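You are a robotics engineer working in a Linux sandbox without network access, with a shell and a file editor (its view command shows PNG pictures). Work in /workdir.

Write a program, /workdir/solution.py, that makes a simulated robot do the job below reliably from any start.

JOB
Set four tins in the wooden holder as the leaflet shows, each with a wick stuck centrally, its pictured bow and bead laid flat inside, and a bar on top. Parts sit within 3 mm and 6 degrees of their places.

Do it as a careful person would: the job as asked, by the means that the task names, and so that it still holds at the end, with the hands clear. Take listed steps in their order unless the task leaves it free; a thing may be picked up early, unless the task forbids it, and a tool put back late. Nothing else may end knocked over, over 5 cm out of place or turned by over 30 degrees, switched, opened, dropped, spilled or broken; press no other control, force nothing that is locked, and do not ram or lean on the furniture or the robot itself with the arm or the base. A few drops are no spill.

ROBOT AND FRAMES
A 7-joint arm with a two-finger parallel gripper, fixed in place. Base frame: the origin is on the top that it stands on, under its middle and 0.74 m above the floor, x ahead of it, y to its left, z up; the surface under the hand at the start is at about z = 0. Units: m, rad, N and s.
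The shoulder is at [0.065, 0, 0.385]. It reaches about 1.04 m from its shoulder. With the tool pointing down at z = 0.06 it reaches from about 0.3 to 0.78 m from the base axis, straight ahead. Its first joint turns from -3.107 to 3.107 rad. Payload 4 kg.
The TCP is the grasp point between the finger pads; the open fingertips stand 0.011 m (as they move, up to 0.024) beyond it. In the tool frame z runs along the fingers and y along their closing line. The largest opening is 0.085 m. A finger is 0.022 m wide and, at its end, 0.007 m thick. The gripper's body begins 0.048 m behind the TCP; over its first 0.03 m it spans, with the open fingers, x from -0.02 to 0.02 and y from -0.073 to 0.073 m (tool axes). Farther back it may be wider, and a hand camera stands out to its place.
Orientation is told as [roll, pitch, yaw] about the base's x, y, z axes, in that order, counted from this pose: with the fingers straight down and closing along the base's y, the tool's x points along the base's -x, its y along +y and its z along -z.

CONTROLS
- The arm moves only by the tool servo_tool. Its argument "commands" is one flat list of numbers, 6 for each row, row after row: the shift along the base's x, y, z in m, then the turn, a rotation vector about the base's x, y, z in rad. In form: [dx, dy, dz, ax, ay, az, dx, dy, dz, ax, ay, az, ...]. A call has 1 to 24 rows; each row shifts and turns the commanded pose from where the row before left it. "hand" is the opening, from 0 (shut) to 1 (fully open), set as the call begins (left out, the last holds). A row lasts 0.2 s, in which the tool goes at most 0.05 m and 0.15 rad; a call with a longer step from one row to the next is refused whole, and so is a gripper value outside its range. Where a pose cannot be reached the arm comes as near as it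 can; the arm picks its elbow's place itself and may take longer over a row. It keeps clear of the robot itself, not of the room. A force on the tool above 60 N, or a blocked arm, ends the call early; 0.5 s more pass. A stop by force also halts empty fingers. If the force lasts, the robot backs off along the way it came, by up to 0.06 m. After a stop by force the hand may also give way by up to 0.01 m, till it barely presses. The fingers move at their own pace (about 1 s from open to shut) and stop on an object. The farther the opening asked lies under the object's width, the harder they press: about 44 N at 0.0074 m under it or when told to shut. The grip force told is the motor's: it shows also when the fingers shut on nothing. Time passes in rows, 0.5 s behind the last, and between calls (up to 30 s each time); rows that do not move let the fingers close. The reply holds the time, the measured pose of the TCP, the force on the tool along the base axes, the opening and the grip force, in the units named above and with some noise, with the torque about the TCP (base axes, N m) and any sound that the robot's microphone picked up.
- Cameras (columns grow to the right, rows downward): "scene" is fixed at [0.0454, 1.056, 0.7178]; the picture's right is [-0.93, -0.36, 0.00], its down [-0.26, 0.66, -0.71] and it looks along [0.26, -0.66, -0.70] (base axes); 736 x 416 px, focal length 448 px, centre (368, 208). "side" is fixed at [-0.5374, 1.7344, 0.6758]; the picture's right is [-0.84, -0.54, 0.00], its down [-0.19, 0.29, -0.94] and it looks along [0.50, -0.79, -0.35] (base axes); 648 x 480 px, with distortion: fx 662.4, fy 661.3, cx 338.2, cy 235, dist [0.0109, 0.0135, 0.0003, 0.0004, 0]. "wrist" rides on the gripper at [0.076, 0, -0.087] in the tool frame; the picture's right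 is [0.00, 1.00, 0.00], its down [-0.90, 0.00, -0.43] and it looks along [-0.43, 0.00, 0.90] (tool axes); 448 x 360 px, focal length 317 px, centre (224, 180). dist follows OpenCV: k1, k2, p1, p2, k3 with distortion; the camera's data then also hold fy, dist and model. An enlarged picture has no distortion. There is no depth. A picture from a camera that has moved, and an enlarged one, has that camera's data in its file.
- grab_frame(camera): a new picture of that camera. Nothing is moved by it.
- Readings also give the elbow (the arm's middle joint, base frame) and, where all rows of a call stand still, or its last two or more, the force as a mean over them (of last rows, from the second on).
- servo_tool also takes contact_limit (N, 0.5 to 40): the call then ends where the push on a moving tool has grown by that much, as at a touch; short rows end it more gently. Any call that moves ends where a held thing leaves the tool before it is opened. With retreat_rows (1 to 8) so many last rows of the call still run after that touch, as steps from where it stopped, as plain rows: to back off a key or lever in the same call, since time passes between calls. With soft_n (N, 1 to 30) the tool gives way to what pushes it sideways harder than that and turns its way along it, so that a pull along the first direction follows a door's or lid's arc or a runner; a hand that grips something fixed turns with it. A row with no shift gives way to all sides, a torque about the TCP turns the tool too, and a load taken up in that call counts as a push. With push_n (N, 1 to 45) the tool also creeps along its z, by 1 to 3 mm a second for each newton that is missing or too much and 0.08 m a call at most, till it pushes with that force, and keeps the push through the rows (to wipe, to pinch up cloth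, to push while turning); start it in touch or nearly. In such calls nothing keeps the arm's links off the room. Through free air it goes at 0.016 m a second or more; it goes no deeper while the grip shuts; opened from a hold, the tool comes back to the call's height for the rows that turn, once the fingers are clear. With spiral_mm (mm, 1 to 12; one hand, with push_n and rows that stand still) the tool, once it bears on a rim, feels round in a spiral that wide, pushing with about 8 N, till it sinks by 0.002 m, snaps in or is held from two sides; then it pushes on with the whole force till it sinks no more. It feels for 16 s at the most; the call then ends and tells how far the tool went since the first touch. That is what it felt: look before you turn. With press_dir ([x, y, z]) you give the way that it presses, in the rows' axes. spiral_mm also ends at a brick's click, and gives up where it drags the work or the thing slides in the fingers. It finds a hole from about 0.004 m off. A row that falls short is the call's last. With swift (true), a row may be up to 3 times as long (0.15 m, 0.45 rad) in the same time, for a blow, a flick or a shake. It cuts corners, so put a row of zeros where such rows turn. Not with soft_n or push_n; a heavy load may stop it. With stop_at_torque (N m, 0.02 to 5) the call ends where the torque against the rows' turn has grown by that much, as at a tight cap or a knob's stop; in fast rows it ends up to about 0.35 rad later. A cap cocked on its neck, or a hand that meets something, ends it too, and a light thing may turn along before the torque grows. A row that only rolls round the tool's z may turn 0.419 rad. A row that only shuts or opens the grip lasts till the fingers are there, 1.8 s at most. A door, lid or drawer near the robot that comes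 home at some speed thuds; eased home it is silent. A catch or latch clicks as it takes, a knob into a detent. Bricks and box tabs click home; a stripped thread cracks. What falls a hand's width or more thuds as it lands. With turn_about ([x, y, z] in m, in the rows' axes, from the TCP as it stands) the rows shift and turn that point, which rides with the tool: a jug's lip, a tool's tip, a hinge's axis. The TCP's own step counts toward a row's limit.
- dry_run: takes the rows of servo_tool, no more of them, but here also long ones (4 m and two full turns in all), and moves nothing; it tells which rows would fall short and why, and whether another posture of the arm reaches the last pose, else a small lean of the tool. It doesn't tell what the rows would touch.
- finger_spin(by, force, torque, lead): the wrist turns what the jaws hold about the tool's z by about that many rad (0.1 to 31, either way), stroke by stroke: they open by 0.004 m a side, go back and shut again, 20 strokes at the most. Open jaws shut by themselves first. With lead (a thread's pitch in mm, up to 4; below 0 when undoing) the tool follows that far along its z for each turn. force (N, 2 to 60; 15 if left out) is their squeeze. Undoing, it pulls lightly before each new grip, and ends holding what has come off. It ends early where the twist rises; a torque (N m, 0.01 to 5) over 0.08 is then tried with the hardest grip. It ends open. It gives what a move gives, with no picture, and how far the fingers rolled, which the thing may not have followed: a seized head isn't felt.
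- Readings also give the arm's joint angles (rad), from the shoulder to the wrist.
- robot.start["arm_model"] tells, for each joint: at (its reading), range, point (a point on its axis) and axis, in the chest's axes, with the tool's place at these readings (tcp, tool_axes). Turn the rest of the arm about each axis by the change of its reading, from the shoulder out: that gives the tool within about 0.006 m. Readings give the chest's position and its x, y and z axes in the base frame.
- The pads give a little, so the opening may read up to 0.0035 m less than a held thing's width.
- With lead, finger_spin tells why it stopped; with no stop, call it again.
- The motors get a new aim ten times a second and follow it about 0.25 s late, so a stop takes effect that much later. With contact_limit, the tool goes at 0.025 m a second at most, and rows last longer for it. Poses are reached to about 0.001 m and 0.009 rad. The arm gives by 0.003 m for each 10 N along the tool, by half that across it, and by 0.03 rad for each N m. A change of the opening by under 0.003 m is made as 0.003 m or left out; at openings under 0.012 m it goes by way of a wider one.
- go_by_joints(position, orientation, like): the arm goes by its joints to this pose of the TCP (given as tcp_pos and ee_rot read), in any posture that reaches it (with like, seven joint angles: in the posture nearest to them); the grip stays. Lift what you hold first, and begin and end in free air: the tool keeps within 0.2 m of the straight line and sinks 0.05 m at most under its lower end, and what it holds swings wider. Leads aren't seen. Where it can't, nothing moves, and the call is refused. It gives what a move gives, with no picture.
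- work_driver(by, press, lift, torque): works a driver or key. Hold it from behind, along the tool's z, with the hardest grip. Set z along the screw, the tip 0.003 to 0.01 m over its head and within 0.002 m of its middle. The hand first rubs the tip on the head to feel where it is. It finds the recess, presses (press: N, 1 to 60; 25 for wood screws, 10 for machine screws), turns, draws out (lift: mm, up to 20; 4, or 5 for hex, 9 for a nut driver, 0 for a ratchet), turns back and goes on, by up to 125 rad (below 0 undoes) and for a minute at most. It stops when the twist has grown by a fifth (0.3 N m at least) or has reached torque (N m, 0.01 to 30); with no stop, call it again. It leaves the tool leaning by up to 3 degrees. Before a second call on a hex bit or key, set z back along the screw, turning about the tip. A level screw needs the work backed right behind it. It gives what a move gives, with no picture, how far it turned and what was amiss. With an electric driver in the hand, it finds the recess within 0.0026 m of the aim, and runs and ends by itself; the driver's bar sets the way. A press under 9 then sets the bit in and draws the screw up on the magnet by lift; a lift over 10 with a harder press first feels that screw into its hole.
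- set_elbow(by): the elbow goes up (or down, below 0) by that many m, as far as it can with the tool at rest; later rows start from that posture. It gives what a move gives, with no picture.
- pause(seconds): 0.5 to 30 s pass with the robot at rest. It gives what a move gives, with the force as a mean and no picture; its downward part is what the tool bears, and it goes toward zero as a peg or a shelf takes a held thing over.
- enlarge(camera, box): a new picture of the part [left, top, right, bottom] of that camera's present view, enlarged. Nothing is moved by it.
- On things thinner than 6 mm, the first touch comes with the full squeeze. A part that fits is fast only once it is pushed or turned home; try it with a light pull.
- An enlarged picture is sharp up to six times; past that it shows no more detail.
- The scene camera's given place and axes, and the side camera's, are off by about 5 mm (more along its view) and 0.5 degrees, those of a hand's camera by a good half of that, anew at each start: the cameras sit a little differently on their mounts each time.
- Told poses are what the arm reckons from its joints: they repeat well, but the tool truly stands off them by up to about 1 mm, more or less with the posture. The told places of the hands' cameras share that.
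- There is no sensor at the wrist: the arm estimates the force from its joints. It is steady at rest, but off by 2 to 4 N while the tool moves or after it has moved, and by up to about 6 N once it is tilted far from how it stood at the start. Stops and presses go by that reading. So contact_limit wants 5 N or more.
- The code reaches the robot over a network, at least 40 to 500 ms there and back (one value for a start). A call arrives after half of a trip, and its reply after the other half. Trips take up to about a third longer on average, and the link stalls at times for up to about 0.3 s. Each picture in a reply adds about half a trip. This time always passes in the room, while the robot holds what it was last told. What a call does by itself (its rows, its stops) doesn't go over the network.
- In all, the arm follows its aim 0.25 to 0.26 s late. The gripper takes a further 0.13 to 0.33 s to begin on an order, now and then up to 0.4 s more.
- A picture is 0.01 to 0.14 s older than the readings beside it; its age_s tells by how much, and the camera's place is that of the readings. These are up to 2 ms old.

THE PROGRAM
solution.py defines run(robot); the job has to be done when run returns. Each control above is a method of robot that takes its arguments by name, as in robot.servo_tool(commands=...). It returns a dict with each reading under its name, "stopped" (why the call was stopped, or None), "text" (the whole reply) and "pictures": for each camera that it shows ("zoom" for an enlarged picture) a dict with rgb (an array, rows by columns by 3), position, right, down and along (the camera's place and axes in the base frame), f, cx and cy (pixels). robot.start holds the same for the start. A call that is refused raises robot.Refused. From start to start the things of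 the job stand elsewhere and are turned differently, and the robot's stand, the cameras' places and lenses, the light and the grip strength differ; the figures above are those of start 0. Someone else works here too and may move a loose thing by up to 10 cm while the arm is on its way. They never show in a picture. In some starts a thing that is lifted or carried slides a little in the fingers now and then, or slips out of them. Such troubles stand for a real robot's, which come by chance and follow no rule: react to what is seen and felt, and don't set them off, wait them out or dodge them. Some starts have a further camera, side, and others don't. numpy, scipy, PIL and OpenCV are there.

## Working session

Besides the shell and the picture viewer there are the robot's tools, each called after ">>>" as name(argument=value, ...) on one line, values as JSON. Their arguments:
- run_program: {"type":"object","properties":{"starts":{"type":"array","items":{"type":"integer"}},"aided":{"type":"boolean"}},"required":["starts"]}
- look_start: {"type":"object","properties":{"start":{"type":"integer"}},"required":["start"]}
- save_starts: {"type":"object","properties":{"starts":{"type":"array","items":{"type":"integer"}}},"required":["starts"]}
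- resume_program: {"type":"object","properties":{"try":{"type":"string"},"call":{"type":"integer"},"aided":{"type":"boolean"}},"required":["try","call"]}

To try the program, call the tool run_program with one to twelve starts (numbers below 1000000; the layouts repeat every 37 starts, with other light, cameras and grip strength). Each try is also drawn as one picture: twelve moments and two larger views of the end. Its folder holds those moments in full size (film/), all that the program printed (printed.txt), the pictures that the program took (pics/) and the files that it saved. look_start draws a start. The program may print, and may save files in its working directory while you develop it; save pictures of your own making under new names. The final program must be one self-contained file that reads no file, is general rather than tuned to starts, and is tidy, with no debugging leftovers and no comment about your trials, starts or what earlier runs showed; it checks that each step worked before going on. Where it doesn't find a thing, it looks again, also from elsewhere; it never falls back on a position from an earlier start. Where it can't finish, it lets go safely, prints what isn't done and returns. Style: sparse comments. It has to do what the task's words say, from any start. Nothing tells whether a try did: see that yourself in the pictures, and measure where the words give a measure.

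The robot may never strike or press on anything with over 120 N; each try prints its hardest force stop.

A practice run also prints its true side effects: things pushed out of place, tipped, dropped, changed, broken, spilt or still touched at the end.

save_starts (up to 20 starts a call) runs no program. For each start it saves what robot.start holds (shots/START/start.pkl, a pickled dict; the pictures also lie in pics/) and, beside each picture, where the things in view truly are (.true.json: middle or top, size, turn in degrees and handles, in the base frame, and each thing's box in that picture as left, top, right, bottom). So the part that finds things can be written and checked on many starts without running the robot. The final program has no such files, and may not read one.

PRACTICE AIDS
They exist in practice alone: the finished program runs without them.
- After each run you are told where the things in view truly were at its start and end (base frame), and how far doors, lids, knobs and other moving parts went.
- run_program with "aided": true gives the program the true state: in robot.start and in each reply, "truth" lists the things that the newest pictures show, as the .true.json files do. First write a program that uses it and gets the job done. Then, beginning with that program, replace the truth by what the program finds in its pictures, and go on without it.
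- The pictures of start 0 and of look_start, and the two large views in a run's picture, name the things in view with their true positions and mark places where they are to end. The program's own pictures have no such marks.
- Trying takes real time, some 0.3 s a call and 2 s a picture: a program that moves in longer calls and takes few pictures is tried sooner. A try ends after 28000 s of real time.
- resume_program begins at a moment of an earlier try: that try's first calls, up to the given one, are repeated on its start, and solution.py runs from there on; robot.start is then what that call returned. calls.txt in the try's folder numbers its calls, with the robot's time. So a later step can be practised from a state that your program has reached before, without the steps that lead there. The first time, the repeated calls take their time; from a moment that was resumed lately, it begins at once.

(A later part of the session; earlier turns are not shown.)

```bash
cd /workdir && cat src/c_view.py; sed -n 1,250p src/d_find.py
```

```text
# ---------------------------------------------------------------- pictures

class View:
    """A picture with its camera; for the hand's camera also the opening of the fingers."""

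    def __init__(self, picture, gap=None):
        self.rgb = np.asarray(picture["rgb"], np.float32)
        self.told = np.array(picture["position"], float), np.array([picture[k] for k in ("right", "down", "along")], float)
        self.position, self.axes = self.told
        self.f, self.centre = picture["f"], np.array([picture["cx"], picture["cy"]]) - 0.5
        self.gap = gap
        self.free = np.ones(self.rgb.shape[:2], np.float32)

    def mounted(self, error):
        """Allows for the camera sitting off its told place, and masks the fingers and the robot's stand."""
        position, axes = self.told[0] - error[6] * UP, self.told[1]
        self.position, self.axes = position + error[:3] @ axes, turn(error[3:6]).T @ axes
        tool = Pose(position - axes.T @ CAMERA_AXES @ CAMERA_AT, axes.T @ CAMERA_AXES)
        self.free[:] = 1
        for low, high in finger_boxes(self.gap):
            self.hide(tool.out(corners(low, high)))
        stand = corners(*STAND)
        if ((stand - self.position) @ self.axes[2]).min() > 0.02:
            self.hide(stand)
        return self

    def hide(self, points):
        self.free[self.outline(points)] = 0

    def project(self, points):
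        d = (np.asarray(points) - self.position) @ self.axes.T
        return self.centre + self.f * d[..., :2] / np.maximum(d[..., 2:], 1e-3)

    def ray_to(self, pixel, z):
        ray = np.append((np.asarray(pixel) - self.centre) / self.f, 1.0) @ self.axes
        return self.position + ray * (z - self.position[2]) / ray[2]

    def scale(self, point):
        """Pixels to the metre at a point."""
        return self.f / max((point - self.position) @ self.axes[2], 1e-3)

    def outline(self, points):
        hull = cv2.convexHull(np.clip(self.project(points) * 8, -2e5, 2e5).astype(np.int32))
        return cv2.fillConvexPoly(np.zeros(self.free.shape, np.uint8), hull, 1, shift=3) > 0

    def sample(self, points, image=None):
        image = self.rgb if image is None else image
        pixels = np.clip(self.project(points), -9, 9e3).astype(np.float32)
        flat = pixels.reshape(-1, pixels.shape[-2], 2)
        values = cv2.remap(np.asarray(image, np.float32), flat, None, cv2.INTER_LINEAR)
        return values.reshape(pixels.shape[:-1] + image.shape[2:])

    def sees(self, points):
        return self.sample(points, self.free) > 0.99

    def warp(self, grid, z, image):
        """The image laid on a level grid at the height z."""
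        first, across, down = grid.place(0, 0, z), grid.place(1, 0, z), grid.place(0, 1, z)
        lens = np.array([[self.f, 0, self.centre[0]], [0, self.f, self.centre[1]], [0, 0, 1]])
        matrix = lens @ self.axes @ np.column_stack([across - first, down - first, first - self.position])
        return cv2.warpPerspective(np.asarray(image, np.float32), matrix, grid.shape[::-1],
                                   flags=cv2.INTER_LINEAR | cv2.WARP_INVERSE_MAP)

    @cached_property
    def tone(self):
        """Brightness and two colour ratios, as logarithms: shade and exposure change only the first."""
        r, g, b = np.moveaxis(np.log(cv2.GaussianBlur(self.rgb, (0, 0), 0.7) + 10), -1, 0)
        return np.dstack([(r + g + b) / 3, r - g, b - g])


def stitch(tiles):
    """One picture from two rows of two, with their exposures evened out."""
    def join(a, b):
        gain = np.median((a[:, -1].sum(-1) + 10) / (b[:, 0].sum(-1) + 10))
        return np.hstack([a / np.sqrt(gain), b * np.sqrt(gain)])

    upper, lower = (join(*(np.float32(tile["rgb"]) for tile in row)).swapaxes(0, 1) for row in tiles)
    return dict(tiles[0][0], rgb=np.ascontiguousarray(join(upper, lower).swapaxes(0, 1)))


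def mosaic(views, grid, z, measure):
    """The mean of measure(view) over the views that see each cell, and their number."""
    total, count = 0.0, 0.0
    for view in views:
        seen = view.warp(grid, z, view.free) > 0.99
        values = view.warp(grid, z, measure(view))
        total, count = total + values * (seen if values.ndim == 2 else seen[..., None]), count + seen
    return np.float32(total / np.maximum(count if total.ndim == 2 else count[..., None], 1)), count


def ramp(x, low, high):
    return np.clip((x - low) / (high - low), 0, 1)


def warmth(rgb):
    return (rgb[..., 0] - rgb[..., 2]) / (rgb.sum(-1) + 30)


def holder_pattern(local):
    wood = np.all((local > HOLDER_LOW) & (local < HOLDER_HIGH), -1)
    for label in LABELS:
        wood &= ~np.all(abs(local - label) < LABEL_HALF, -1)
    return wood.astype(np.float32)


def find_holder(view, about, half, step, yaws):
    """The best match of the wooden block with its four labels, and how good it is."""
    grid = Grid(Frame(about), half + 0.125, step)
    points = grid.points(HOLDER_TOP)
    image = warmth(view.sample(points))
    seen = view.sees(points)
    image = np.where(seen, image, np.median(image[seen]) if seen.any() else 0).astype(np.float32)
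    patch = Grid(Frame(np.zeros(3)), 0.125, step)
    best = (0.0, None)
    for yaw in yaws:
        pattern = cv2.GaussianBlur(holder_pattern(Frame(np.zeros(3), yaw).into(patch.points(0))), (0, 0), 0.7)
        _, score, _, (col, row) = cv2.minMaxLoc(cv2.matchTemplate(image, pattern, cv2.TM_CCOEFF_NORMED))
        if score > best[0]:
            best = (score, Frame(grid.place(col + patch.mid, row + patch.mid), yaw))
    return best[1], best[0]


def peak(scores):
    """The place of the highest score, between the cells, as (column, row), and that score."""
    _, top, _, (col, row) = cv2.minMaxLoc(scores)
    place = np.array([col, row], float)
    if 0 < col < scores.shape[1] - 1 and 0 < row < scores.shape[0] - 1:
        for k, (a, b) in enumerate((scores[row, [col - 1, col + 1]], scores[[row - 1, row + 1], col])):
            place[k] += 0.5 * (b - a) / max(2 * top - a - b, 1e-9)
    return place, top


def label_ink(local):
    """Masks of the bead's disc and of the bow's symbol on a label."""
    disc = np.linalg.norm(local - (DISCS - LABELS)[0], axis=-1) < 0.0058
    across, along = np.moveaxis(abs(local - (SYMBOLS - LABELS)[0]), -1, 0)
    return disc, (along < 0.0113) & (across < np.maximum(0.0016, 0.52 * along))


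def find_label(view, holder, k):
    """The pixel at the middle of a label, or None."""
    grid = Grid(Frame(holder.out(LABELS[k]), holder.yaw), 0.036, 0.0003)
    points = grid.points(HOLDER_TOP)
    paper = np.all(abs(grid.local) < LABEL_HALF, -1)
    if not view.sees(points)[np.all(abs(grid.local) < LABEL_HALF + 0.005, -1)].all():
        return None
    rgb = view.sample(points)
    white = np.percentile(rgb[paper], 85, axis=0)
    image = np.clip(((rgb / white).min(-1) - 0.6) / 0.35, 0, 1).astype(np.float32)
    disc, symbol = label_ink(grid.local)
    half = np.round((LABEL_HALF + 0.002) / grid.step).astype(int)
    pattern = cv2.GaussianBlur((paper & ~disc & ~symbol).astype(np.float32), (0, 0), 1.5)
    pattern = pattern[grid.mid - half[1]:grid.mid + half[1] + 1, grid.mid - half[0]:grid.mid + half[0] + 1]
    place, score = peak(cv2.matchTemplate(image, pattern, cv2.TM_CCOEFF_NORMED))
    return view.project(grid.place(*(place + half), HOLDER_TOP)) if score > 0.65 else None


def calibrate(views, holder, level=None):
    """From the labels: the hand camera's mounting error, the bench's height unless that is known, and the holder's frame."""
    sights = [(view, k, find_label(view, holder, k)) for view in views for k in range(4)]
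    sights = [sight for sight in sights if sight[2] is not None]
    if len(sights) < 8:
        raise Trouble("the holder's labels were not seen often enough")

    def misses(x):
        labels = Frame(x[6:9], x[9]).out(LABELS, HOLDER_TOP + x[8])
        camera_turn, out = turn(x[3:6]), []
        for view, k, pixel in sights:
            position, axes = view.told
            d = ((labels[k] - position) @ axes.T - x[:3]) @ camera_turn
            out.append((view.centre + view.f * d[:2] / d[2] - pixel) * d[2] / view.f / 0.0004)
        return np.concatenate(out + [x[:3] / 0.006, x[3:6] / 0.01, (x[8:9] - height) / doubt])

    height, doubt = (0.0, 0.002) if level is None else (level, 0.00002)
    fit = least_squares(misses, np.r_[np.zeros(6), holder.origin[:2], height, holder.yaw], loss="soft_l1", x_scale=0.001)
    spread = 0.0004 * np.median(abs(fit.fun[:-7]))
    if spread > 0.001:
        raise Trouble("the hand's camera could not be calibrated")
    return np.append(fit.x[:6], fit.x[8]), Frame(at_height(fit.x[6:8], 0.0), fit.x[9])


# ---------------------------------------------------------------- finding the parts

@dataclass(eq=False)
class Part:
    kind: str
    foot: np.ndarray  # the middle of its underside
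    yaw: float = 0.0  # along a bar; from a bow's tails to its knot
    axis: np.ndarray = field(default_factory=UP.copy)  # from a wick's tab to its tip
    tone: np.ndarray = None
    score: float = 0.0
    placed: bool = False
    flat: bool = True  # whether a bow, a bead or a bar is known to be right side up

    @property
    def frame(self):
        return Frame(self.foot, self.yaw)

    @property
    def middle(self):
        return self.foot + self.axis * {"tin": TIN_H, "wick": WICK_H, "bar": BAR_H, "bow": BOW_H, "bead": 2 * BEAD_MID}[self.kind] / 2

    @property
    def lying(self):
        return self.axis[2] < 0.7

    @property
    def leaning(self):
        return self.axis[2] < np.cos(0.06)


class Palette:
    """The tones of the bench, the wood, the labels' paper and their inks, in this light."""

    def __init__(self, views, holder):
        grid = Grid(holder, 0.28, 0.001)
        tones, count = mosaic(views, grid, HOLDER_TOP, lambda view: view.tone)

        def middle(mask):
            return np.median(tones[mask & (count > 0)], axis=0)

        self.bench = middle(abs(grid.local).max(-1) > 0.11)
        self.wood = middle(holder_pattern(grid.local) > 0)
        inks = [[ndimage.binary_erosion(mask) for mask in label_ink(grid.local - label)] for label in LABELS]
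        self.holder = holder
        self.inks = {"bead": [middle(disc) for disc, _ in inks], "bow": [middle(symbol) for _, symbol in inks]}
        paper = tones[np.any([np.all(abs(grid.local - label) < LABEL_HALF, -1) for label in LABELS], 0)]
        self.paper = np.median(paper[paper[:, 0] > np.percentile(paper[:, 0], 70)], axis=0)

    @staticmethod
    def off(view, tone):
        return np.hypot(view.tone[..., 1] - tone[1], view.tone[..., 2] - tone[2])

    def bare(self, view):
        return ramp(self.off(view, self.bench), 0.1, 0.06)

    def wooden(self, view):
        return ramp(self.off(view, self.wood), 0.24, 0.14)

    def grey(self, view):
        return ramp(self.off(view, self.paper), 0.2, 0.15) * (1 - self.bare(view))

    def creamy(self, view):
        return ramp(self.off(view, self.paper + [0, -0.01, -0.1]), 0.3, 0.15)

    def gaudy(self, view):
        """Vivid or dark, and not by the print of a label."""
        plain = np.minimum.reduce([self.off(view, tone) for tone in (self.bench, self.wood, self.paper)])
        dark = np.median(view.tone[::4, ::4, 0]) - view.tone[..., 0]
        gaudy = np.maximum(ramp(plain, 0.17, 0.3), ramp(dark, 0.5, 0.8))
        for kind, places, half in (("bead", DISCS, np.full(2, BEAD_R)), ("bow", SYMBOLS, BOW_HALF + 0.0015)):
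            for place, ink in zip(places, self.inks[kind]):
                printed = view.outline(self.holder.out(place + corners(-half, half), HOLDER_TOP))
                hues, way = (view.tone[printed] - self.paper)[:, 1:], (ink - self.paper)[1:]
                faded = np.outer(np.clip(hues @ way / (way @ way + 1e-9), 0, 1.1), way)
                gaudy[printed] *= np.linalg.norm(hues - faded, axis=1) > 0.15 + 0.15 * np.linalg.norm(faded, axis=1)
        return gaudy


def mean_under(image, mask):
    kernel = np.float32(mask)
    return cv2.filter2D(image, -1, kernel / kernel.sum(), borderType=cv2.BORDER_REPLICATE)


def summits(scores, least, spacing):
    """(row, column) of the local maxima above `least`, the best first."""
    rows, cols = np.nonzero((scores > least) & (scores == ndimage.maximum_filter(scores, 5)))
    found = []
    for k in np.argsort(-scores[rows, cols])[:3000]:
        if all(np.hypot(rows[k] - r, cols[k] - c) > spacing for r, c in found):
            found.append((rows[k], cols[k]))
    return found


def best_turn(step, half, yaws, score):
    """For each cell the best of score(local) over the yaws, and that yaw."""
    patch = Grid(Frame(np.zeros(3)), half, step).points(0)
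    best, angle = None, 0.0
    for yaw in yaws:
        scores = score(Frame(np.zeros(3), yaw).into(patch))
        best = scores if best is None else np.maximum(best, scores)
        angle = np.where(scores >= best, yaw, angle)
    return best, angle


def inside(local, half):
    return np.all(abs(local) <= half, -1)


def spot_tins(views, area, palette):
    grid = Grid(*area, 0.002)
    grey, count = mosaic(views, grid, 0.022, palette.grey)
    grey[count == 0] = 1
    radius = np.linalg.norm(Grid(grid.frame, 0.04, grid.step).local, axis=-1)
    scores = mean_under(grey, radius < 0.025) - mean_under(grey, (radius > 0.032) & (radius < 0.038))
    return [Part("tin", grid.place(col, row), score=scores[row, col]) for row, col in summits(scores, 0.5, 20)]


def spot_bars(views, area, palette, holder):
    grid = Grid(*area, 0.0015)
    wood, _ = mosaic(views, grid, 0.009, palette.wooden)
    local = holder.into(grid.points(0))
    wood[np.all((local > HOLDER_LOW - 0.001) & (local < HOLDER_HIGH + 0.001), -1)] = 0
    scores, yaws = best_turn(grid.step, 0.047, np.radians(np.arange(0, 180, 5)), lambda local: (
        mean_under(wood, inside(local, BAR_HALF))
        - mean_under(wood, inside(local, BAR_HALF + 0.007) & ~inside(local, BAR_HALF + 0.002))))
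    return [Part("bar", grid.place(col, row), grid.frame.yaw + yaws[row, col], flat=False)
            for row, col in summits(scores, 0.58, 12)]


def spot_trinkets(views, grid, z, palette):
    """Bows and beads with their middles near the height z, told apart by their shape."""
    gaudy, _ = mosaic(views, grid, z, palette.gaudy)
    tones, _ = mosaic(views, grid, z, lambda view: view.tone)
    blobs, _ = ndimage.label(cv2.morphologyEx(np.uint8(gaudy > 0.5), cv2.MORPH_OPEN, np.ones((3, 3))))
    found = []
    for k, box in enumerate(ndimage.find_objects(blobs), 1):
        mask = ndimage.binary_fill_holes(blobs[box] == k)
        if not 100e-6 < mask.sum() * grid.step ** 2 < 340e-6:
            continue
        cells = np.argwhere(mask)[:, ::-1] + [box[1].start, box[0].start]
        sizes, ways = np.linalg.eigh(np.cov(cells.T * grid.step))
        short, long = np.sqrt(sizes)
        if short > 0.0023 and long < 0.008:
            tone = np.median(tones[box][ndimage.binary_erosion(mask)], axis=0)
            found.append(Part("bow" if long > 1.3 * short else "bead", grid.place(*cells.mean(0)),
                              grid.frame.yaw + heading(ways[:, 0]), tone=tone))
    return found


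def ridge(middle, left, right):
    """How much the middle stands out from both its sides, from 0 to 1."""
    weights = np.float32([1, 4, 4])
    strength = np.maximum(((middle - left) * (middle - right)) @ weights, 0)
    return strength / (strength + 0.06 ** 2)


def spot_standing_wicks(views, area, palette):
    """An upright line runs toward the point below the camera in every picture."""
    grid = Grid(*area, 0.001)
    total, count = 0.0, 0.0
    for view in views:
        pixels = np.float32(np.indices(view.free.shape)[::-1]).transpose(1, 2, 0)
        away = pixels - view.project(at_height(view.position, 0.0))
        side = away[..., ::-1] * [1, -1] / (np.linalg.norm(away, axis=-1, keepdims=True) + 1e-6)
        side = np.float32(side * 0.0025 * view.scale(view.ray_to(view.centre, 0.03)))
        sides = (cv2.remap(view.tone, np.float32(pixels + s * side), None, cv2.INTER_LINEAR,
                           borderMode=cv2.BORDER_REPLICATE) for s in (1, -1))
        lines = cv2.dilate(ridge(view.tone, *sides) * palette.creamy(view), np.ones((3, 3)))
        heights = np.linspace(0.017, 0.052, 6)
        seen = (view.warp(grid, heights[0], view.free) > 0.99) & (view.warp(grid, heights[-1], view.free) > 0.99)
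        total = total + seen * np.mean([view.warp(grid, z, lines) for z in heights], axis=0) ** 2
        count = count + seen
    scores = np.float32(total / (count + 0.5))
    return [Part("wick", grid.place(col, row), score=scores[row, col]) for row, col in summits(scores, 0.2, 5)]


def spot_lying_wicks(views, area, palette):
    """Thin, level lines of about a wick's length; either end may be the tab."""
    found = []
    for view in views:
        grid = Grid(Frame(view.ray_to(view.centre, 0.0)), 0.16, 0.0008)
        tone = view.warp(grid, 0.006, view.tone)
        gate = ndimage.binary_erosion(view.warp(grid, 0.006, view.free) > 0.99, iterations=5)
        gate = gate * view.warp(grid, 0.006, palette.creamy(view))
        patch = Grid(grid.frame, 0.04, grid.step).points(0)
        best, angle = np.zeros(grid.shape, np.float32), np.zeros(grid.shape)
        for yaw in np.radians(np.arange(0, 180, 6)):
            side = unit(yaw + np.pi / 2)[:2] * 0.0024 / grid.step
            lines = ridge(tone, *(cv2.warpAffine(tone, np.c_[np.eye(2), s * side], grid.shape) for s in (1, -1))) * gate
            along, across = np.moveaxis(Frame(grid.frame.origin, yaw).into(patch), -1, 0)
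            scores = (mean_under(lines, (abs(across) < 0.0005) & (abs(along) < 0.021))
                      - 1.5 * mean_under(lines, (abs(across) < 0.0005) & (abs(abs(along) - 0.036) < 0.004)))
            angle = np.where(scores > best, yaw, angle)
            best = np.maximum(best, scores)
        for row, col in summits(best, 0.4, 15):
            middle, axis = grid.place(col, row, 0.006), unit(angle[row, col])
            if abs(area[0].into(middle)).max() < area[1]:
                found.append(Part("wick", middle - axis * WICK_H / 2, axis=axis, score=best[row, col]))
    return found


def square_to(axis):
    """Two unit vectors at right angles to an axis."""
    first = np.cross(axis, UP if abs(axis[2]) < 0.7 else unit(0))
    return np.array([first, np.cross(axis, first)]) / np.linalg.norm(first)


def circle(axis, radius, n):
    return ring(radius, 0, n)[:, :2] @ square_to(axis)


def tab_ring(foot, axis, n):
    return foot + 0.0008 * axis + circle(axis, TAB_R, n)


def loop(points):
    """A closed curve as points and tangents."""
    return points, np.roll(points, -1, 0) - np.roll(points, 1, 0)


LINE, EDGE, HUE = None, (1, 6, 6), (0.05, 6, 6)


def trace(view, points, tangents, mark, reach):
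    """Looks across an outline for a thin LINE, an EDGE or a change of HUE; gives pixels, normals and weights."""
    pixels = view.project(points)
    along = view.project(points + 1e-4 * tangents / np.linalg.norm(tangents, axis=1, keepdims=True)) - pixels
    scale, step = view.scale(points.mean(0)), 0.0002
    length = np.linalg.norm(along, axis=1)
    normals = along[:, ::-1] * [1, -1] / (length[:, None] + 1e-9)
    pad, n = 13, int(round(reach / step))
    offsets = np.arange(-n - pad, n + pad + 1) * step
    probes = np.float32(np.clip(pixels[:, None] + normals[:, None] * (offsets * scale)[:, None], -9, 9e3))
    tone = cv2.remap(view.tone, probes, None, cv2.INTER_LINEAR)
    usable = cv2.remap(view.free, probes, None, cv2.INTER_LINEAR).min(1) > 0.99
    if mark is LINE:
        middle, side = ndimage.uniform_filter1d(tone, 9, axis=1), ndimage.uniform_filter1d(tone, 3, axis=1)
        strength = ((middle - np.roll(side, 11, 1)) * (middle - np.roll(side, -11, 1))) @ [1, 4, 4]
        usable &= length > 0.17e-4 * scale
    else:
        width = max(2, int(round(1 / scale / step)))
        strength = ((np.roll(tone, width, 1) - np.roll(tone, -width, 1)) ** 2 * mark).sum(-1)
    strength, offsets = np.sqrt(np.maximum(strength, 0))[:, pad - 1:1 - pad], offsets[pad - 1:1 - pad]
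    tops = (strength[:, 1:-1] >= strength[:, :-2]) & (strength[:, 1:-1] >= strength[:, 2:])
    k = 1 + np.argmax(tops * strength[:, 1:-1] * (1 - 0.6 * (offsets[1:-1] / reach) ** 2), axis=1)
    rows = np.arange(len(k))
    a, top, b = (strength[rows, k + d] for d in (-1, 0, 1))
    found = offsets[k] + step * np.clip(0.5 * (b - a) / np.maximum(2 * top - a - b, 1e-9), -1, 1)
    weights = tops[rows, k - 1] * ramp(top, 0.04, 0.14)
    return pixels + normals * (found * scale)[:, None], normals / scale, np.where(usable, weights, np.nan)
```

```bash
cd /workdir && sed -n 250,590p src/d_find.py; cat exp/dev.py; cat ed.py build.sh res1.sh
```

```text
    return pixels + normals * (found * scale)[:, None], normals / scale, np.where(usable, weights, np.nan)


def fit_outline(views, model, start, spread, reaches):
    """Fits model(x, view), a list of (points, tangents, mark), to the pictures.

    Gives x and, for each item of the list, the share of it that the pictures bear out.
    """
    x = start = np.array(start, float)
    if not views:
        return x, [0.0, 0.0]
    for reach in reaches:
        traces = [[trace(view, *curve, reach) for curve in model(x, view)] for view in views]
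        weights = np.nan_to_num(np.concatenate([t[2] for row in traces for t in row]))

        def misses(y):
            return np.concatenate([((view.project(curve[0]) - t[0]) * t[1]).sum(1)
                                   for view, row in zip(views, traces) for curve, t in zip(model(y, view), row)])

        miss = misses(x)
        slopes = np.column_stack([(misses(x + 0.01 * d) - miss) * 100 for d in np.diag(spread)])
        step = np.zeros(len(x))
        for _ in range(8):
            trust = weights / (1 + ((miss + slopes @ step) / max(0.0003, reach / 3)) ** 2) ** 2 / 0.0008 ** 2
            step = -np.linalg.solve((slopes.T * trust) @ slopes + np.eye(len(x)),
                                    (slopes.T * trust) @ miss + (x - start) / spread)
        x = x + step * spread
    shares = []
    for curves in zip(*[[trace(view, *curve, 0.0008)[2] for curve in model(x, view)] for view in views]):
        weights = np.concatenate(curves)
        shares.append(np.nansum(weights) / max(np.isfinite(weights).sum(), 0.4 * len(curves[0])))
    return x, shares


def showing(views, point):
    """The views that show a place, the steepest first."""
    views = [view for view in views if view.sees(point + ring(0.006, 0, 4)).all()]
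    return sorted(views, key=lambda view: apart(view.position, point))


def tipped(axis, by):
    """The axis tipped by two small angles."""
    axis = axis + np.asarray(by) @ square_to(axis)
    return axis / np.linalg.norm(axis)


def stem_line(foot, axis, spots):
    return foot + np.outer(spots, axis), np.tile(axis, (len(spots), 1)), LINE


def fit_wick(views, wick, reaches=(0.003, 0.0015, 0.001), lift=0.003, sway=0.03, held=False):
    """The wick as the pictures show it, scored by its tab and, unless the fingers hide that, its stem."""
    def model(x, view):
        axis = tipped(wick.axis, x[3:])
        tab = (*loop(tab_ring(x[:3], axis, 32)), EDGE)
        return [tab] if held else [tab, stem_line(x[:3], axis, np.linspace(0.01, WICK_H - 0.003, 16))]

    x, shares = fit_outline(views, model, [*wick.foot, 0, 0], np.array([0.005, 0.005, lift, sway, sway]), reaches)
    axis = tipped(wick.axis, x[3:])
    return replace(wick, foot=x[:3], axis=axis, yaw=heading(axis) if wick.lying else wick.yaw, score=np.prod(shares))


def fit_tip(view, wick):
    """An upright wick from above. Its tip is the surest mark; the tab helps where the side of the stem shows."""
    marks = [(*loop(ring(STEM_R, WICK_H - 0.0004, 16)), HUE), (*loop(ring(TAB_R, 0.0008, 40)), EDGE)]
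    for used in (marks[:1], marks):
        def model(x, view):
            return [(at_height(x, wick.foot[2]) + points, tangents, mark) for points, tangents, mark in used]

        fits = [fit_outline([view], model, wick.foot[:2] + by[:2], np.array([0.002, 0.002]), (0.0012, 0.0008, 0.0005))
                for by in [np.zeros(3), *ring(0.0015, 0, 6)]]
        x, shares = max(fits, key=lambda fit: np.mean(fit[1]) - 30 * apart(fit[0], wick.foot))
        if shares[0] > 0.99:
            break
    return replace(wick, foot=at_height(x, wick.foot[2]), score=ramp(shares[0], 0.4, 1))


def fit_lying_wick(views, wick):
    """Fits the stem, then looks along its line for the tab and the tip."""
    x, shares = fit_outline(views, lambda x, view: [stem_line(x[:3], tipped(wick.axis, x[3:]), np.linspace(-0.016, 0.016, 14))],
                            [*wick.middle, 0, 0], np.array([0.005, 0.005, 0.003, 0.1, 0.1]), (0.004, 0.002, 0.001))
    middle, axis = x[:3], tipped(wick.axis, x[3:])
    if shares[0] < 0.6 or not 0 < middle[2] < 0.025:
        return replace(wick, score=0.0)
    spots = np.arange(-55, 56) * 0.001
    across = np.cross(axis, UP)

    def borne_out(points, tangents, mark):
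        points = (middle + points + spots[:, None, None] * axis).reshape(-1, 3)
        weights = np.array([trace(view, points, np.tile(tangents, (len(spots), 1)), mark, 0.0008)[2] for view in views])
        weights = weights.reshape(len(views), len(spots), -1)
        return np.nansum(weights, (0, 2)) / np.maximum(np.isfinite(weights).sum((0, 2)), 1)

    stem = borne_out(np.zeros((1, 3)), axis[None], LINE)
    tab = borne_out(*loop(tab_ring(np.zeros(3), axis, 16)), EDGE)
    beside = borne_out(np.outer([-0.013, -0.011, 0.011, 0.013], across), np.tile(across, (4, 1)), EDGE)
    options = []
    for way in (1, -1):
        for k in range(11, 44):
            line_from_tab, at = stem[::way][k:], k if way > 0 else -1 - k
            score = (line_from_tab[10:51].mean() * tab[at] * (1 - 0.6 * beside[at])
                     * (1 - 0.8 * line_from_tab[57:65].mean()) * (1 - 0.8 * stem[::way][k - 11:k - 4].mean()))
            options.append((score, spots[at], way))
    score, spot, way = max(options)
    found = fit_wick(views, replace(wick, foot=middle + spot * axis, axis=way * axis), (0.0015, 0.001), 0.002, 0.05)
    return replace(found, score=score)


def fit_rim(views, tin, reaches=(0.005, 0.0025, 0.001)):
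    rim, along = loop(ring(TIN_R, TIN_H - 0.0005, 60))
    x, shares = fit_outline(views, lambda x, view: [(at_height(x, tin.foot[2]) + rim, along, HUE)],
                            tin.foot[:2], np.array([0.01, 0.01]), reaches)
    return replace(tin, foot=at_height(x, tin.foot[2]), score=shares[0])


def fit_tin(views, tin):
    """Finds a tin by its rim. The rim's gleam pulls that fit aside, so the edge of the floor refines it."""
    tin = fit_rim(views, tin)
    edge, along = loop(ring(FLOOR_R, TIN_FLOOR, 72))

    def shown(view):
        eye = view.position - tin.foot - edge
        return np.linalg.norm((edge + eye * (TIN_H - TIN_FLOOR) / eye[:, 2:])[:, :2], axis=1) < TIN_R - 0.0028

    x, _ = fit_outline([view for view in views if view.scale(tin.foot) > 2500 and shown(view).sum() > 20],
                       lambda x, view: [(at_height(x, tin.foot[2]) + edge[shown(view)], along[shown(view)], EDGE)],
                       tin.foot[:2], np.array([0.0012, 0.0012]), (0.0016, 0.0012, 0.0008))
    return replace(tin, foot=at_height(x, tin.foot[2]))


def fit_bar(views, bar):
    """Fits the edges of a bar's top and its hole."""
    def model(x, view):
        frame, top = Frame(x, x[2]), bar.foot[2] + BAR_H - 0.0008
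        sides = frame.out(list(itertools.product(np.linspace(-0.034, 0.034, 16), (-BAR_HALF[1], BAR_HALF[1]))), top)
        ends = frame.out(list(itertools.product((-BAR_HALF[0], BAR_HALF[0]), (-0.004, 0, 0.004))), top)
        return [(sides, np.tile(unit(x[2]), (len(sides), 1)), EDGE), (*loop(frame.out([0, 0], top) + ring(0.0032, 0, 20)), EDGE),
                (ends, np.tile(unit(x[2] + np.pi / 2), (len(ends), 1)), EDGE)]

    x, shares = fit_outline(views, model, [*bar.foot[:2], bar.yaw], np.array([0.01, 0.01, 0.2]), (0.0035, 0.002, 0.001))
    return replace(bar, foot=at_height(x, bar.foot[2]), yaw=x[2], score=min(shares[:2]))


def bar_edges():
    """Points on a bar's edges, from its middle, each with its tangent, its two faces and whether it marks the face."""
    (a, b), c, x, y, z = BAR_HALF, BAR_H / 2, *np.eye(3)
    rows = []
    for s, t in itertools.product((1, -1), repeat=2):
        for spot in np.linspace(0.003, 0.035, 8):
            under = c if spot > 0.031 else c - 0.003
            rows += [((s * spot, t * b, c - 0.0005), x, t * y, z, 0), ((s * spot, t * b, -under), x, t * y, -z, spot > 0.031)]
        rows += [((s * a, side, t * c), y, s * x, t * z, 0) for side in (-0.003, 0.003)]
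        rows += [((s * a, t * b, height), z, s * x, t * y, 0) for height in (-0.003, 0.002)]
        rows += [((s * 0.0315, t * side, -c), y, -z, -z, 1) for side in (0.0015, 0.004)]
    for radius, height, face in ((0.0032, c, z), (0.0055, 0.003 - c, -z)):
        rows += [(point, tangent, face, face, 1) for point, tangent in zip(*loop(ring(radius, height, 16)))]
    return [np.array(column) for column in zip(*rows)]


def fit_loose_bar(views, bar):
    """Fits a bar that may lie on any side, and may lean on something."""
    points, tangents, *faces, marks = bar_edges()
    fits = []
    for quarter, aside in itertools.product(range(4), (0, 0.0035, -0.0035)):
        def spin(x):
            return Rotation.from_euler("xyz", [quarter * np.pi / 2, x[4], x[3]]).as_matrix().T

        def model(x, view):
            sight = normal(view.position - bar.middle) @ spin(start).T
            shown = np.maximum(faces[0] @ sight, faces[1] @ sight) > 0.5
            return [(x[:3] + points[k] @ spin(x), tangents[k] @ spin(x), EDGE) for k in (shown & (marks == 0), shown & (marks == 1))]

        start = [*(bar.middle + aside * unit(bar.yaw + np.pi / 2)), bar.yaw, np.arcsin(bar.axis @ unit(bar.yaw))]
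        x, shares = fit_outline(views, model, start, np.array([0.01, 0.01, 0.003, 0.2, 0.1]), (0.004, 0.0025, 0.0015, 0.001))
        fits.append((shares[0] * (1 + shares[1]) / 2, quarter, x, spin(x)[0]))
    score, quarter, x, along = max(fits, key=lambda fit: fit[0])
    axis = normal(UP - along[2] * along)
    bar = replace(bar, foot=x[:3] - axis * BAR_H / 2, yaw=x[3], axis=axis, score=np.sqrt(score))
    return replace(bar, flat=quarter == 0 and not bar.leaning)


# Ellipsoids: middle (x, y, z), half-lengths, and turn about z. A bow's x runs from its tails to its knot.
BOW_LOBES = np.array([[0.0012, 0, 0.004, 0.0029, 0.0024, 0.004, 0]] + [
    [x, side * y, z, a, b, c, side * twist] for side in (1, -1) for x, y, z, a, b, c, twist in (
        (0.0, 0.0064, 0.0037, 0.003, 0.0049, 0.0036, 0.23),
        (0.003, 0.0061, 0.0037, 0.0031, 0.0052, 0.0036, -0.42),
        (-0.0036, 0.0037, 0.0024, 0.0016, 0.0038, 0.0018, 0.85))])
BEAD_LOBES = np.array([[0, 0, BEAD_MID, BEAD_R - 0.0002, BEAD_R - 0.0002, BEAD_R - 0.0003, 0]])


def cover(lobes, place, eye, rays):
    """How far each ray lies inside the shape, from 0 to 1."""
    frame, depth = Frame(place, place[3]), -np.ones(len(rays))
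    for lobe in lobes:
        squash = turn(-UP * (frame.yaw + lobe[6])) / lobe[3:6, None]
        start, ways = squash @ (eye - frame.out(lobe[:2], place[2] + lobe[2])), rays @ squash.T
        miss = np.sqrt(np.maximum(start @ start - (ways @ start) ** 2 / (ways ** 2).sum(1), 0))
        depth = np.maximum(depth, (1 - miss) * lobe[3:6].mean())
    return 0.5 + 0.5 * np.tanh(depth / 0.0004)


def contour(lobes, part, view, hidden):
    """Points and tangents, from the part's foot, of its outline as a view shows it."""
    place, points, tangents = np.append(part.foot, part.yaw), [], []
    for k, lobe in enumerate(lobes):
        stretch, middle = turn(UP * (part.yaw + lobe[6])) * lobe[3:6], part.frame.out(lobe[:2], part.foot[2] + lobe[2])
        eye = np.linalg.solve(stretch, view.position - middle)
        rim, along = loop(middle + circle(eye / np.linalg.norm(eye), 1.0, 24 if len(lobes) > 1 else 60) @ stretch.T)
        shown = cover(np.delete(lobes, k, 0), place, view.position, rim - view.position) < 0.1
        shown &= view.sample(rim, hidden) < 0.01
        points.append(rim[shown] - part.foot)
        tangents.append(along[shown])
    return np.vstack(points), np.vstack(tangents)


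def coloured_like(part, tone, seen, palette):
    """How well each tone matches a bow's or a bead's, from 0 to 1; a black one stands out only by being dark."""
    vivid = np.linalg.norm((part.tone - palette.paper)[1:])
    alike = ramp(np.linalg.norm((tone - part.tone)[..., 1:], axis=-1) / max(vivid, 0.5), 0.55, 0.35)
    if vivid < 0.3:
        darkest, usual = np.percentile(tone[seen][:, 0], [3, 70])
        alike = alike * ramp((tone[..., 0] - darkest) / max(usual - darkest, 0.5), 0.55, 0.35) * (darkest < usual - 0.5)
    return np.maximum(alike, ndimage.binary_fill_holes(alike > 0.5) & (alike <= 0.5))


def spot_near(view, place, radius, part, palette):
    """A bow or a bead, moved to the largest patch of its colour round a place."""
    grid = Grid(Frame(place), radius + 0.002, 0.0005)
    points = grid.points(part.middle[2])
    within = (np.linalg.norm(grid.local, axis=-1) < radius) & view.sees(points)
    if not within.any():
        return part
    alike = coloured_like(part, view.sample(points, view.tone), within, palette) * within
    blobs, count = ndimage.label(ndimage.binary_opening(alike > 0.5, np.ones((5, 5))))
    if not count:
        return part
    cells = np.argwhere(blobs == 1 + np.bincount(blobs.ravel())[1:].argmax())[:, ::-1]
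    yaw = heading(np.linalg.eigh(np.cov(cells.T))[1][:, 0])
    return replace(part, foot=grid.place(*cells.mean(0), part.foot[2]), yaw=yaw)


class Silhouette:
    """Where pictures show the colour of a bow or a bead; wicks may stand before it."""

    def __init__(self, views, part, palette, wicks):
        self.z, self.sights, self.hidden, alike = part.foot[2], [], {}, [[]]
        points = Grid(Frame(part.foot), 0.018, 0.0005).points(part.middle[2])
        for view in views:
            self.hidden[view] = hidden = np.zeros(view.free.shape, bool)
            for wick in wicks:
                if apart(wick.foot, view.position) < apart(part.foot, view.position) or wick.lying:
                    hidden |= view.outline(np.vstack([wick.foot + s * wick.axis + ring(0.002, 0, 8) for s in (0.004, WICK_H)]))
            seen = view.sees(points) & (view.sample(points, hidden) < 0.01)
            if seen.sum() >= 300:
                self.sights.append((view.position, (points - view.position)[seen]))
                alike.append(coloured_like(part, view.sample(points, view.tone), seen, palette)[seen])
        self.coloured = np.concatenate(alike)

    def shape(self, lobes, x):
        return np.concatenate([cover(lobes, np.array([x[0], x[1], self.z, x[2]]), *sight) for sight in self.sights])

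    def fit(self, lobes, starts):
        return min((least_squares(lambda x: self.shape(lobes, x) - self.coloured, start, x_scale=[0.001, 0.001, 0.1], max_nfev=25)
                    for start in starts), key=lambda fit: fit.cost)


def lies_face_up(views, bow, palette, wicks):
    """On its back a bow holds its tails higher."""
    silhouette, raised = Silhouette(views, bow, palette, wicks), BOW_LOBES.copy()
    raised[[3, 6], 2] += 0.003
    up, down = (silhouette.fit(lobes, [[*bow.foot[:2], bow.yaw]]).cost for lobes in (BOW_LOBES, raised))
    return down > 1.05 * up


def fit_trinket(views, part, palette, wicks=()):
    """Fits a bow or a bead, by its colour and, in close-ups, its outline."""
    lobes, silhouette = BOW_LOBES if part.kind == "bow" else BEAD_LOBES, Silhouette(views, part, palette, wicks)
    coloured, hidden, shape = silhouette.coloured, silhouette.hidden, partial(silhouette.shape, lobes)
    if not coloured.any():
        return replace(part, score=0.0)

    def by_outline(start):
        curves = {view: contour(lobes, replace(part, foot=at_height(start, part.foot[2]), yaw=start[2]), view, hidden[view])
                  for view in views}

        def model(x, view):
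            spin = turn((x[2] - start[2]) * UP).T
            return [(at_height(x, part.foot[2]) + curves[view][0] @ spin, curves[view][1] @ spin, EDGE)]

        x, shares = fit_outline([view for view in views if len(curves[view][0]) > 8], model, start,
                                np.array([0.003, 0.003, 0.15 if part.kind == "bow" else 1e-4]), (0.0015, 0.001, 0.0007))
        return shares[0] * (shape(x) @ coloured) / max(shape(x).sum(), 1), x

    starts = [np.array([*part.foot[:2], part.yaw + a]) for a in ((0, np.pi) if part.kind == "bow" else (0,))]
    x = silhouette.fit(lobes, starts).x
    if views[0].scale(part.foot) > 4000:
        score, x = max(by_outline(starts[0]), by_outline(x), key=lambda fit: fit[0])
    else:
        score = np.minimum(shape(x), coloured).sum() / np.maximum(shape(x), coloured).sum()
    return replace(part, foot=at_height(x, part.foot[2]), yaw=wrap(x[2]) if part.kind == "bow" else part.yaw, score=score)


def sees_through(view, bead):
    """Whether the grey floor shows through a bead's hole; a gleam is grey as well, but brighter."""
    grid = Grid(Frame(bead.foot), 0.005, 0.00025)
    rgb, radius = view.sample(grid.points(bead.middle[2])) + 10, np.linalg.norm(grid.local, axis=-1)
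    body, middle = np.median(rgb[radius > 0.002], axis=0), rgb[radius < 0.0008]
    strong, weak = body.argmax(), body.argmin()
    dull = np.log(middle[:, strong] / middle[:, weak]) < 0.35 * np.log(body[strong] / body[weak])
    return (dull & (middle[:, strong] < 1.6 * body[strong])).sum() >= 3



def fit_bore(sights):
    """The direction of a bead's hole, from (view, middle) pairs; straight down if it stands on its head.

    The hole's wall shows through the glass as two straight edges, less so from the underside, whose mouth is sharp.
    """
    tilts = lattice((-1.6, -1.6, 0), (1.6, 1.6, 0), 0.04)
    spins = Rotation.from_rotvec(tilts[np.linalg.norm(tilts, axis=1) < np.pi / 2]).as_matrix()
    axes, wall, mouth = spins[:, None, :, 2], 0.0, 0.0
    rim, round_rim = (curve @ spins.transpose(0, 2, 1) for curve in loop(ring(BORE_R + 0.0001, BEAD_MID - 0.0002, 20)))
    for view, middle in sights:
        scale, sight = view.scale(middle), normal(middle - view.position)
        tone = cv2.GaussianBlur(view.tone, (0, 0), 0.00012 * scale)
        slopes = (np.gradient(tone, axis=1) + 1j * np.gradient(tone, axis=0)) * 0.001 * scale
        grain = (slopes ** 2).sum(-1) / ((abs(slopes) ** 2).sum(-1) + 0.05 ** 2)

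        def edginess(points, tangents):
            along = tangents @ view.axes[:2].T @ [1, 1j]
            seen = view.sample(middle + points, np.dstack([grain.real, grain.imag])) @ [1, 1j]
            return -(seen * (along ** 2 / (abs(along) + 1e-9)).conj()).real.mean(1)

        for side in (BORE_R, -BORE_R):
            wall = wall + edginess(side * normal(np.cross(axes, sight)) + np.linspace(-0.0052, 0.0052, 27)[:, None] * axes, axes)
        mouth = mouth + edginess(rim, normal(round_rim)) * (axes[:, 0] @ sight < -0.5)
    k = np.argmax(wall + mouth + 0.2 * (axes[:, 0, 2] > 0.998))
    return -UP if axes[k, 0, 2] > 0.98 and wall[k] < 0.3 * mouth[k] else axes[k, 0]
import time, pickle
np.set_printoptions(suppress=True, linewidth=200, precision=2)
class PK(pickle.Pickler):
    def persistent_id(self,o):
        if isinstance(o,type) and globals().get(o.__name__) is o: return o.__name__
class UP_(pickle.Unpickler):
    def persistent_load(self,name): return globals()[name]
import builtins
class Proxy:
    def __init__(s,r): s.r,s.n,s.truth=r,0,None
    def __getattr__(s,k):
        f=getattr(s.r,k)
        if k in('start','Refused'): return f
        def g(**kw):
            s.n+=1; rep=f(**kw)
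            if k not in('enlarge','grab_frame','dry_run'):
                c=np.reshape(kw.get('commands',[0]*6),(-1,6))
                builtins.print(s.n,f"{rep['clock']:.0f}s",k[:5],len(c),np.round(c.sum(0)*1000,1),'->',np.round(np.array(rep['tcp_pos'])*1000,1),np.round(np.array(rep['ee_rot'])*1000),'q',np.round(rep['joint angles'],2),'F',np.round(rep['wrist_force']),rep['finger_gap'],(rep['stopped'] or '')[:60],file=TRACE,flush=True)
            if rep.get('truth') and k in('enlarge','grab_frame'): s.truth=rep['truth']
            return rep
        return g
def run(robot):
    global TRACE; TRACE=open('trace.txt','w')
    robot=Proxy(robot)
    if 'STATES' in globals():
        globals()['STATE']=STATES[min(STATES,key=lambda t:abs(t-robot.r.start['clock']))]
        robot.start=dict(robot.r.start,pictures={'wrist':dict(rgb=np.zeros((360,448,3)),f=316.9,cx=224.,cy=180.)})
    job = Job(robot); t0=time.time(); LOG=open('log.txt','w'); VIEWS=[]
    def log(*a): print(f'{job.arm.reply["clock"]:.0f}s', *a, file=LOG, flush=True)
    def loc(p):
        h=job.world.holder
        return f'{p.kind} {np.append(h.into(p.foot),p.foot[2])*1000} yaw {np.degrees(wrap(p.yaw-h.yaw)):.1f}'+(f' ax {p.axis}' if p.kind=='wick' else '')+f' sc {p.score:.2f}'
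    def hook(obj,name,after):
        f=getattr(obj,name)
        def g(*a,**k):
            r=f(*a,**k); after(r,*a,**k); return r
        setattr(obj,name,g)
    hook(job,'take_stock',lambda r,v:(log('STOCK',round(time.time()-t0),*['\n    '+loc(p) for p in job.world.parts if not p.placed]),pickle.dump(([(x.rgb.clip(0,255).astype(np.uint8),x.told,x.f,x.centre,x.gap) for x in v],job.mount,job.holder.origin,job.holder.yaw),open(f'survey{job.surveys}.pkl','wb'))))
    hook(job,'apply',lambda r,m,h,v:log('mount',m*1000,h.origin*1000,np.degrees(h.yaw)))
    hook(job,'plan',lambda r,ps,k:log('PLAN',k,loc(r[0]),'cost',round(r[1].cost,2),'direct',r[1].direct,'rights',r[1].rights,'lean',np.degrees(r[1].pose.tilt).round(),'twist',round(r[1].pose.twist,2),'w',r[1].wide))
    n=[0]
    def true(p):
        T=robot.truth; T=T.get('things',[]) if isinstance(T,dict) else T or []
        T=[t for t in T if p.kind==t['name'].split()[-1]]
        if not T: return ''
        t=min(T,key=lambda t:apart(t['centre'],p.middle)); h=job.world.holder
        if apart(t['centre'],p.middle)>0.03: return ''
        return f"TRUE {np.append(h.into(np.array(t['centre'])),t['centre'][2])*1000} yaw {np.degrees(wrap(np.radians(t['yaw']+90)-h.yaw)):.0f} tilt {t['tilt']}"
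    def seen(r,p,**k): log('  look #%d'%n[0],loc(r),'d',np.round(job.world.holder.into(r.foot)-job.world.holder.into(p.foot),5)*1000,round(np.degrees(wrap(r.yaw-p.yaw)),1),true(r))
    step=job.step; job.true=true
    def dumped(kind,k):
        PK(open(f'state_{kind}{k}_{robot.n}.pkl','wb')).dump({a:getattr(job,a) for a in('mount','world','done','holder','ghosts','surveys','play')}); step(kind,k)
    job.step=dumped
    hook(job,'look_at',seen)
    def keep(r,*a): VIEWS.append((r.rgb.astype(np.uint8),r.told,r.f,r.centre,r.gap)); n[0]=len(VIEWS)-1
    hook(job,'close_up',keep)
    hook(job,'feel',lambda r,by:log('  feel',by*1000,r,'z',round(job.arm.pose.p[2]*1000,1),'F',job.arm.force))
    hook(job,'take',lambda r,*a:log('  took gap',job.arm.gap,job.arm.reply['grip_force'],'q',np.round(job.arm.reply['joint angles'],1)))
    hook(job,'lifts_tin',lambda r,k:log('  lifts',r))
    hook(job.arm,'glide',lambda r,g,w:log('  glide left',round((g.p-job.arm.pose.p)@w*1000,2)))
    def insp(r,k):
        f=Frame(job.world.pocket(k),job.holder.yaw)
        log('INSPECT #%d'%n[0],k,*[f"| {p.kind} {f.into(p.foot)*1000} {np.degrees(job.twist_off(p)):.1f} m{job.misfit(p,k):.2f} s{p.score:.2f}"+(' t'+true(p).split()[-1] if true(p) else '') for p in job.contents(k)])
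    hook(job,'inspect',insp)
    hook(job.arm,'unwind',lambda r:log('  UNFLIP',job.arm.reply['joint angles']))
    hook(job,'roll',lambda r,b,by:log('  W roll',r,by*1000,true(b)[-9:]))
    hook(job,'stand_up',lambda r,b:log('  W stood',b.flat,true(b)[-9:]))
    hook(job,'withdraw',lambda r,k,*a:log('  W withdraw',k,a))
    hook(job,'examine',lambda r,p:log('  W examined',loc(p),'flat',p.flat,p.axis,true(p)))
    hook(job,'centre',lambda r,k:log('  W centred',k))
    hook(job,'park',lambda r:log('  parked'))
    hook(job.arm,'note',lambda r,rep:r and log('  STOP',r[:150],'gap',rep['finger_gap']))
    hook(job.arm,'can_follow',lambda r,p:r or log('  dry run says no'))
    globals()['print']=lambda *a,**k:(builtins.print(*a,**k), k.get('file') or builtins.print('!!',*a,file=LOG,flush=True))
    try:
        if 'STATE' in globals():
            import io,zlib,base64
            job.__dict__.update(UP_(io.BytesIO(zlib.decompress(base64.b64decode(STATE)))).load())
            job.world.wall=getattr(job.world,"wall",0.408); job.arm.level=job.mount[6]; job.arm.note(job.arm.reply); job.arm.rest(1)
            experiment(job,log)
        else: job.get_bearings(); job.work()
    except (Trouble, robot.Refused) as trouble:
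        print(f"Stopping: {trouble}")
    finally:
        job.finish()
        job.holder and pickle.dump((VIEWS,job.mount,job.holder.origin,job.holder.yaw),open('views.pkl','wb'))
        print('real',round(time.time()-t0))
def sub(f,a,b,n=1):
    p=f'/workdir/src/{f}.py'; s=open(p).read()
    assert s.count(a)>=1, ('missing',f,a[:70])
    assert n!=1 or s.count(a)==1, ('dup',f,a[:70])
    open(p,'w').write(s.replace(a,b))
def fn(f,name,new):
    """replace def/class block by name"""
    import re
    p=f'/workdir/src/{f}.py'; L=open(p).read().split('\n')
    idx=[i for i,l in enumerate(L) if re.match(r'\s*(def|class) '+name+r'\b',l)]
    assert len(idx)==1,(name,idx)
    i=idx[0]; ind=len(L[i])-len(L[i].lstrip()); j=i+1
    while j<len(L) and (not L[j].strip() or len(L[j])-len(L[j].lstrip())>ind): j+=1
    while not L[j-1].strip(): j-=1
    if not new.strip():
        while j<len(L) and not L[j].strip(): j+=1
        L[i:j]=[]
    else: L[i:j]=new.strip('\n').split('\n')
    open(p,'w').write('\n'.join(L))
#!/bin/bash
cat src/[a-y]_*.py ${1:-src/z_run.py} > solution.py
#!/bin/bash
# res1.sh EXPFILE statefile...
./build.sh exp/dev.py; cat $1 >> solution.py; echo 'STATES={}' >> solution.py; shift
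for f in "$@"; do n=${f##*_}; n=${n%.pkl}; d=$(dirname $f)
python - >> solution.py <<P
import zlib,base64,re
t=[l for l in open('$d/trace.txt') if int(l.split()[0])<=$n][-1].split()[1][:-1]
print('STATES[%s]='%t,base64.b64encode(zlib.compress(open('$f','rb').read())))
P
done; ls -la solution.py
```

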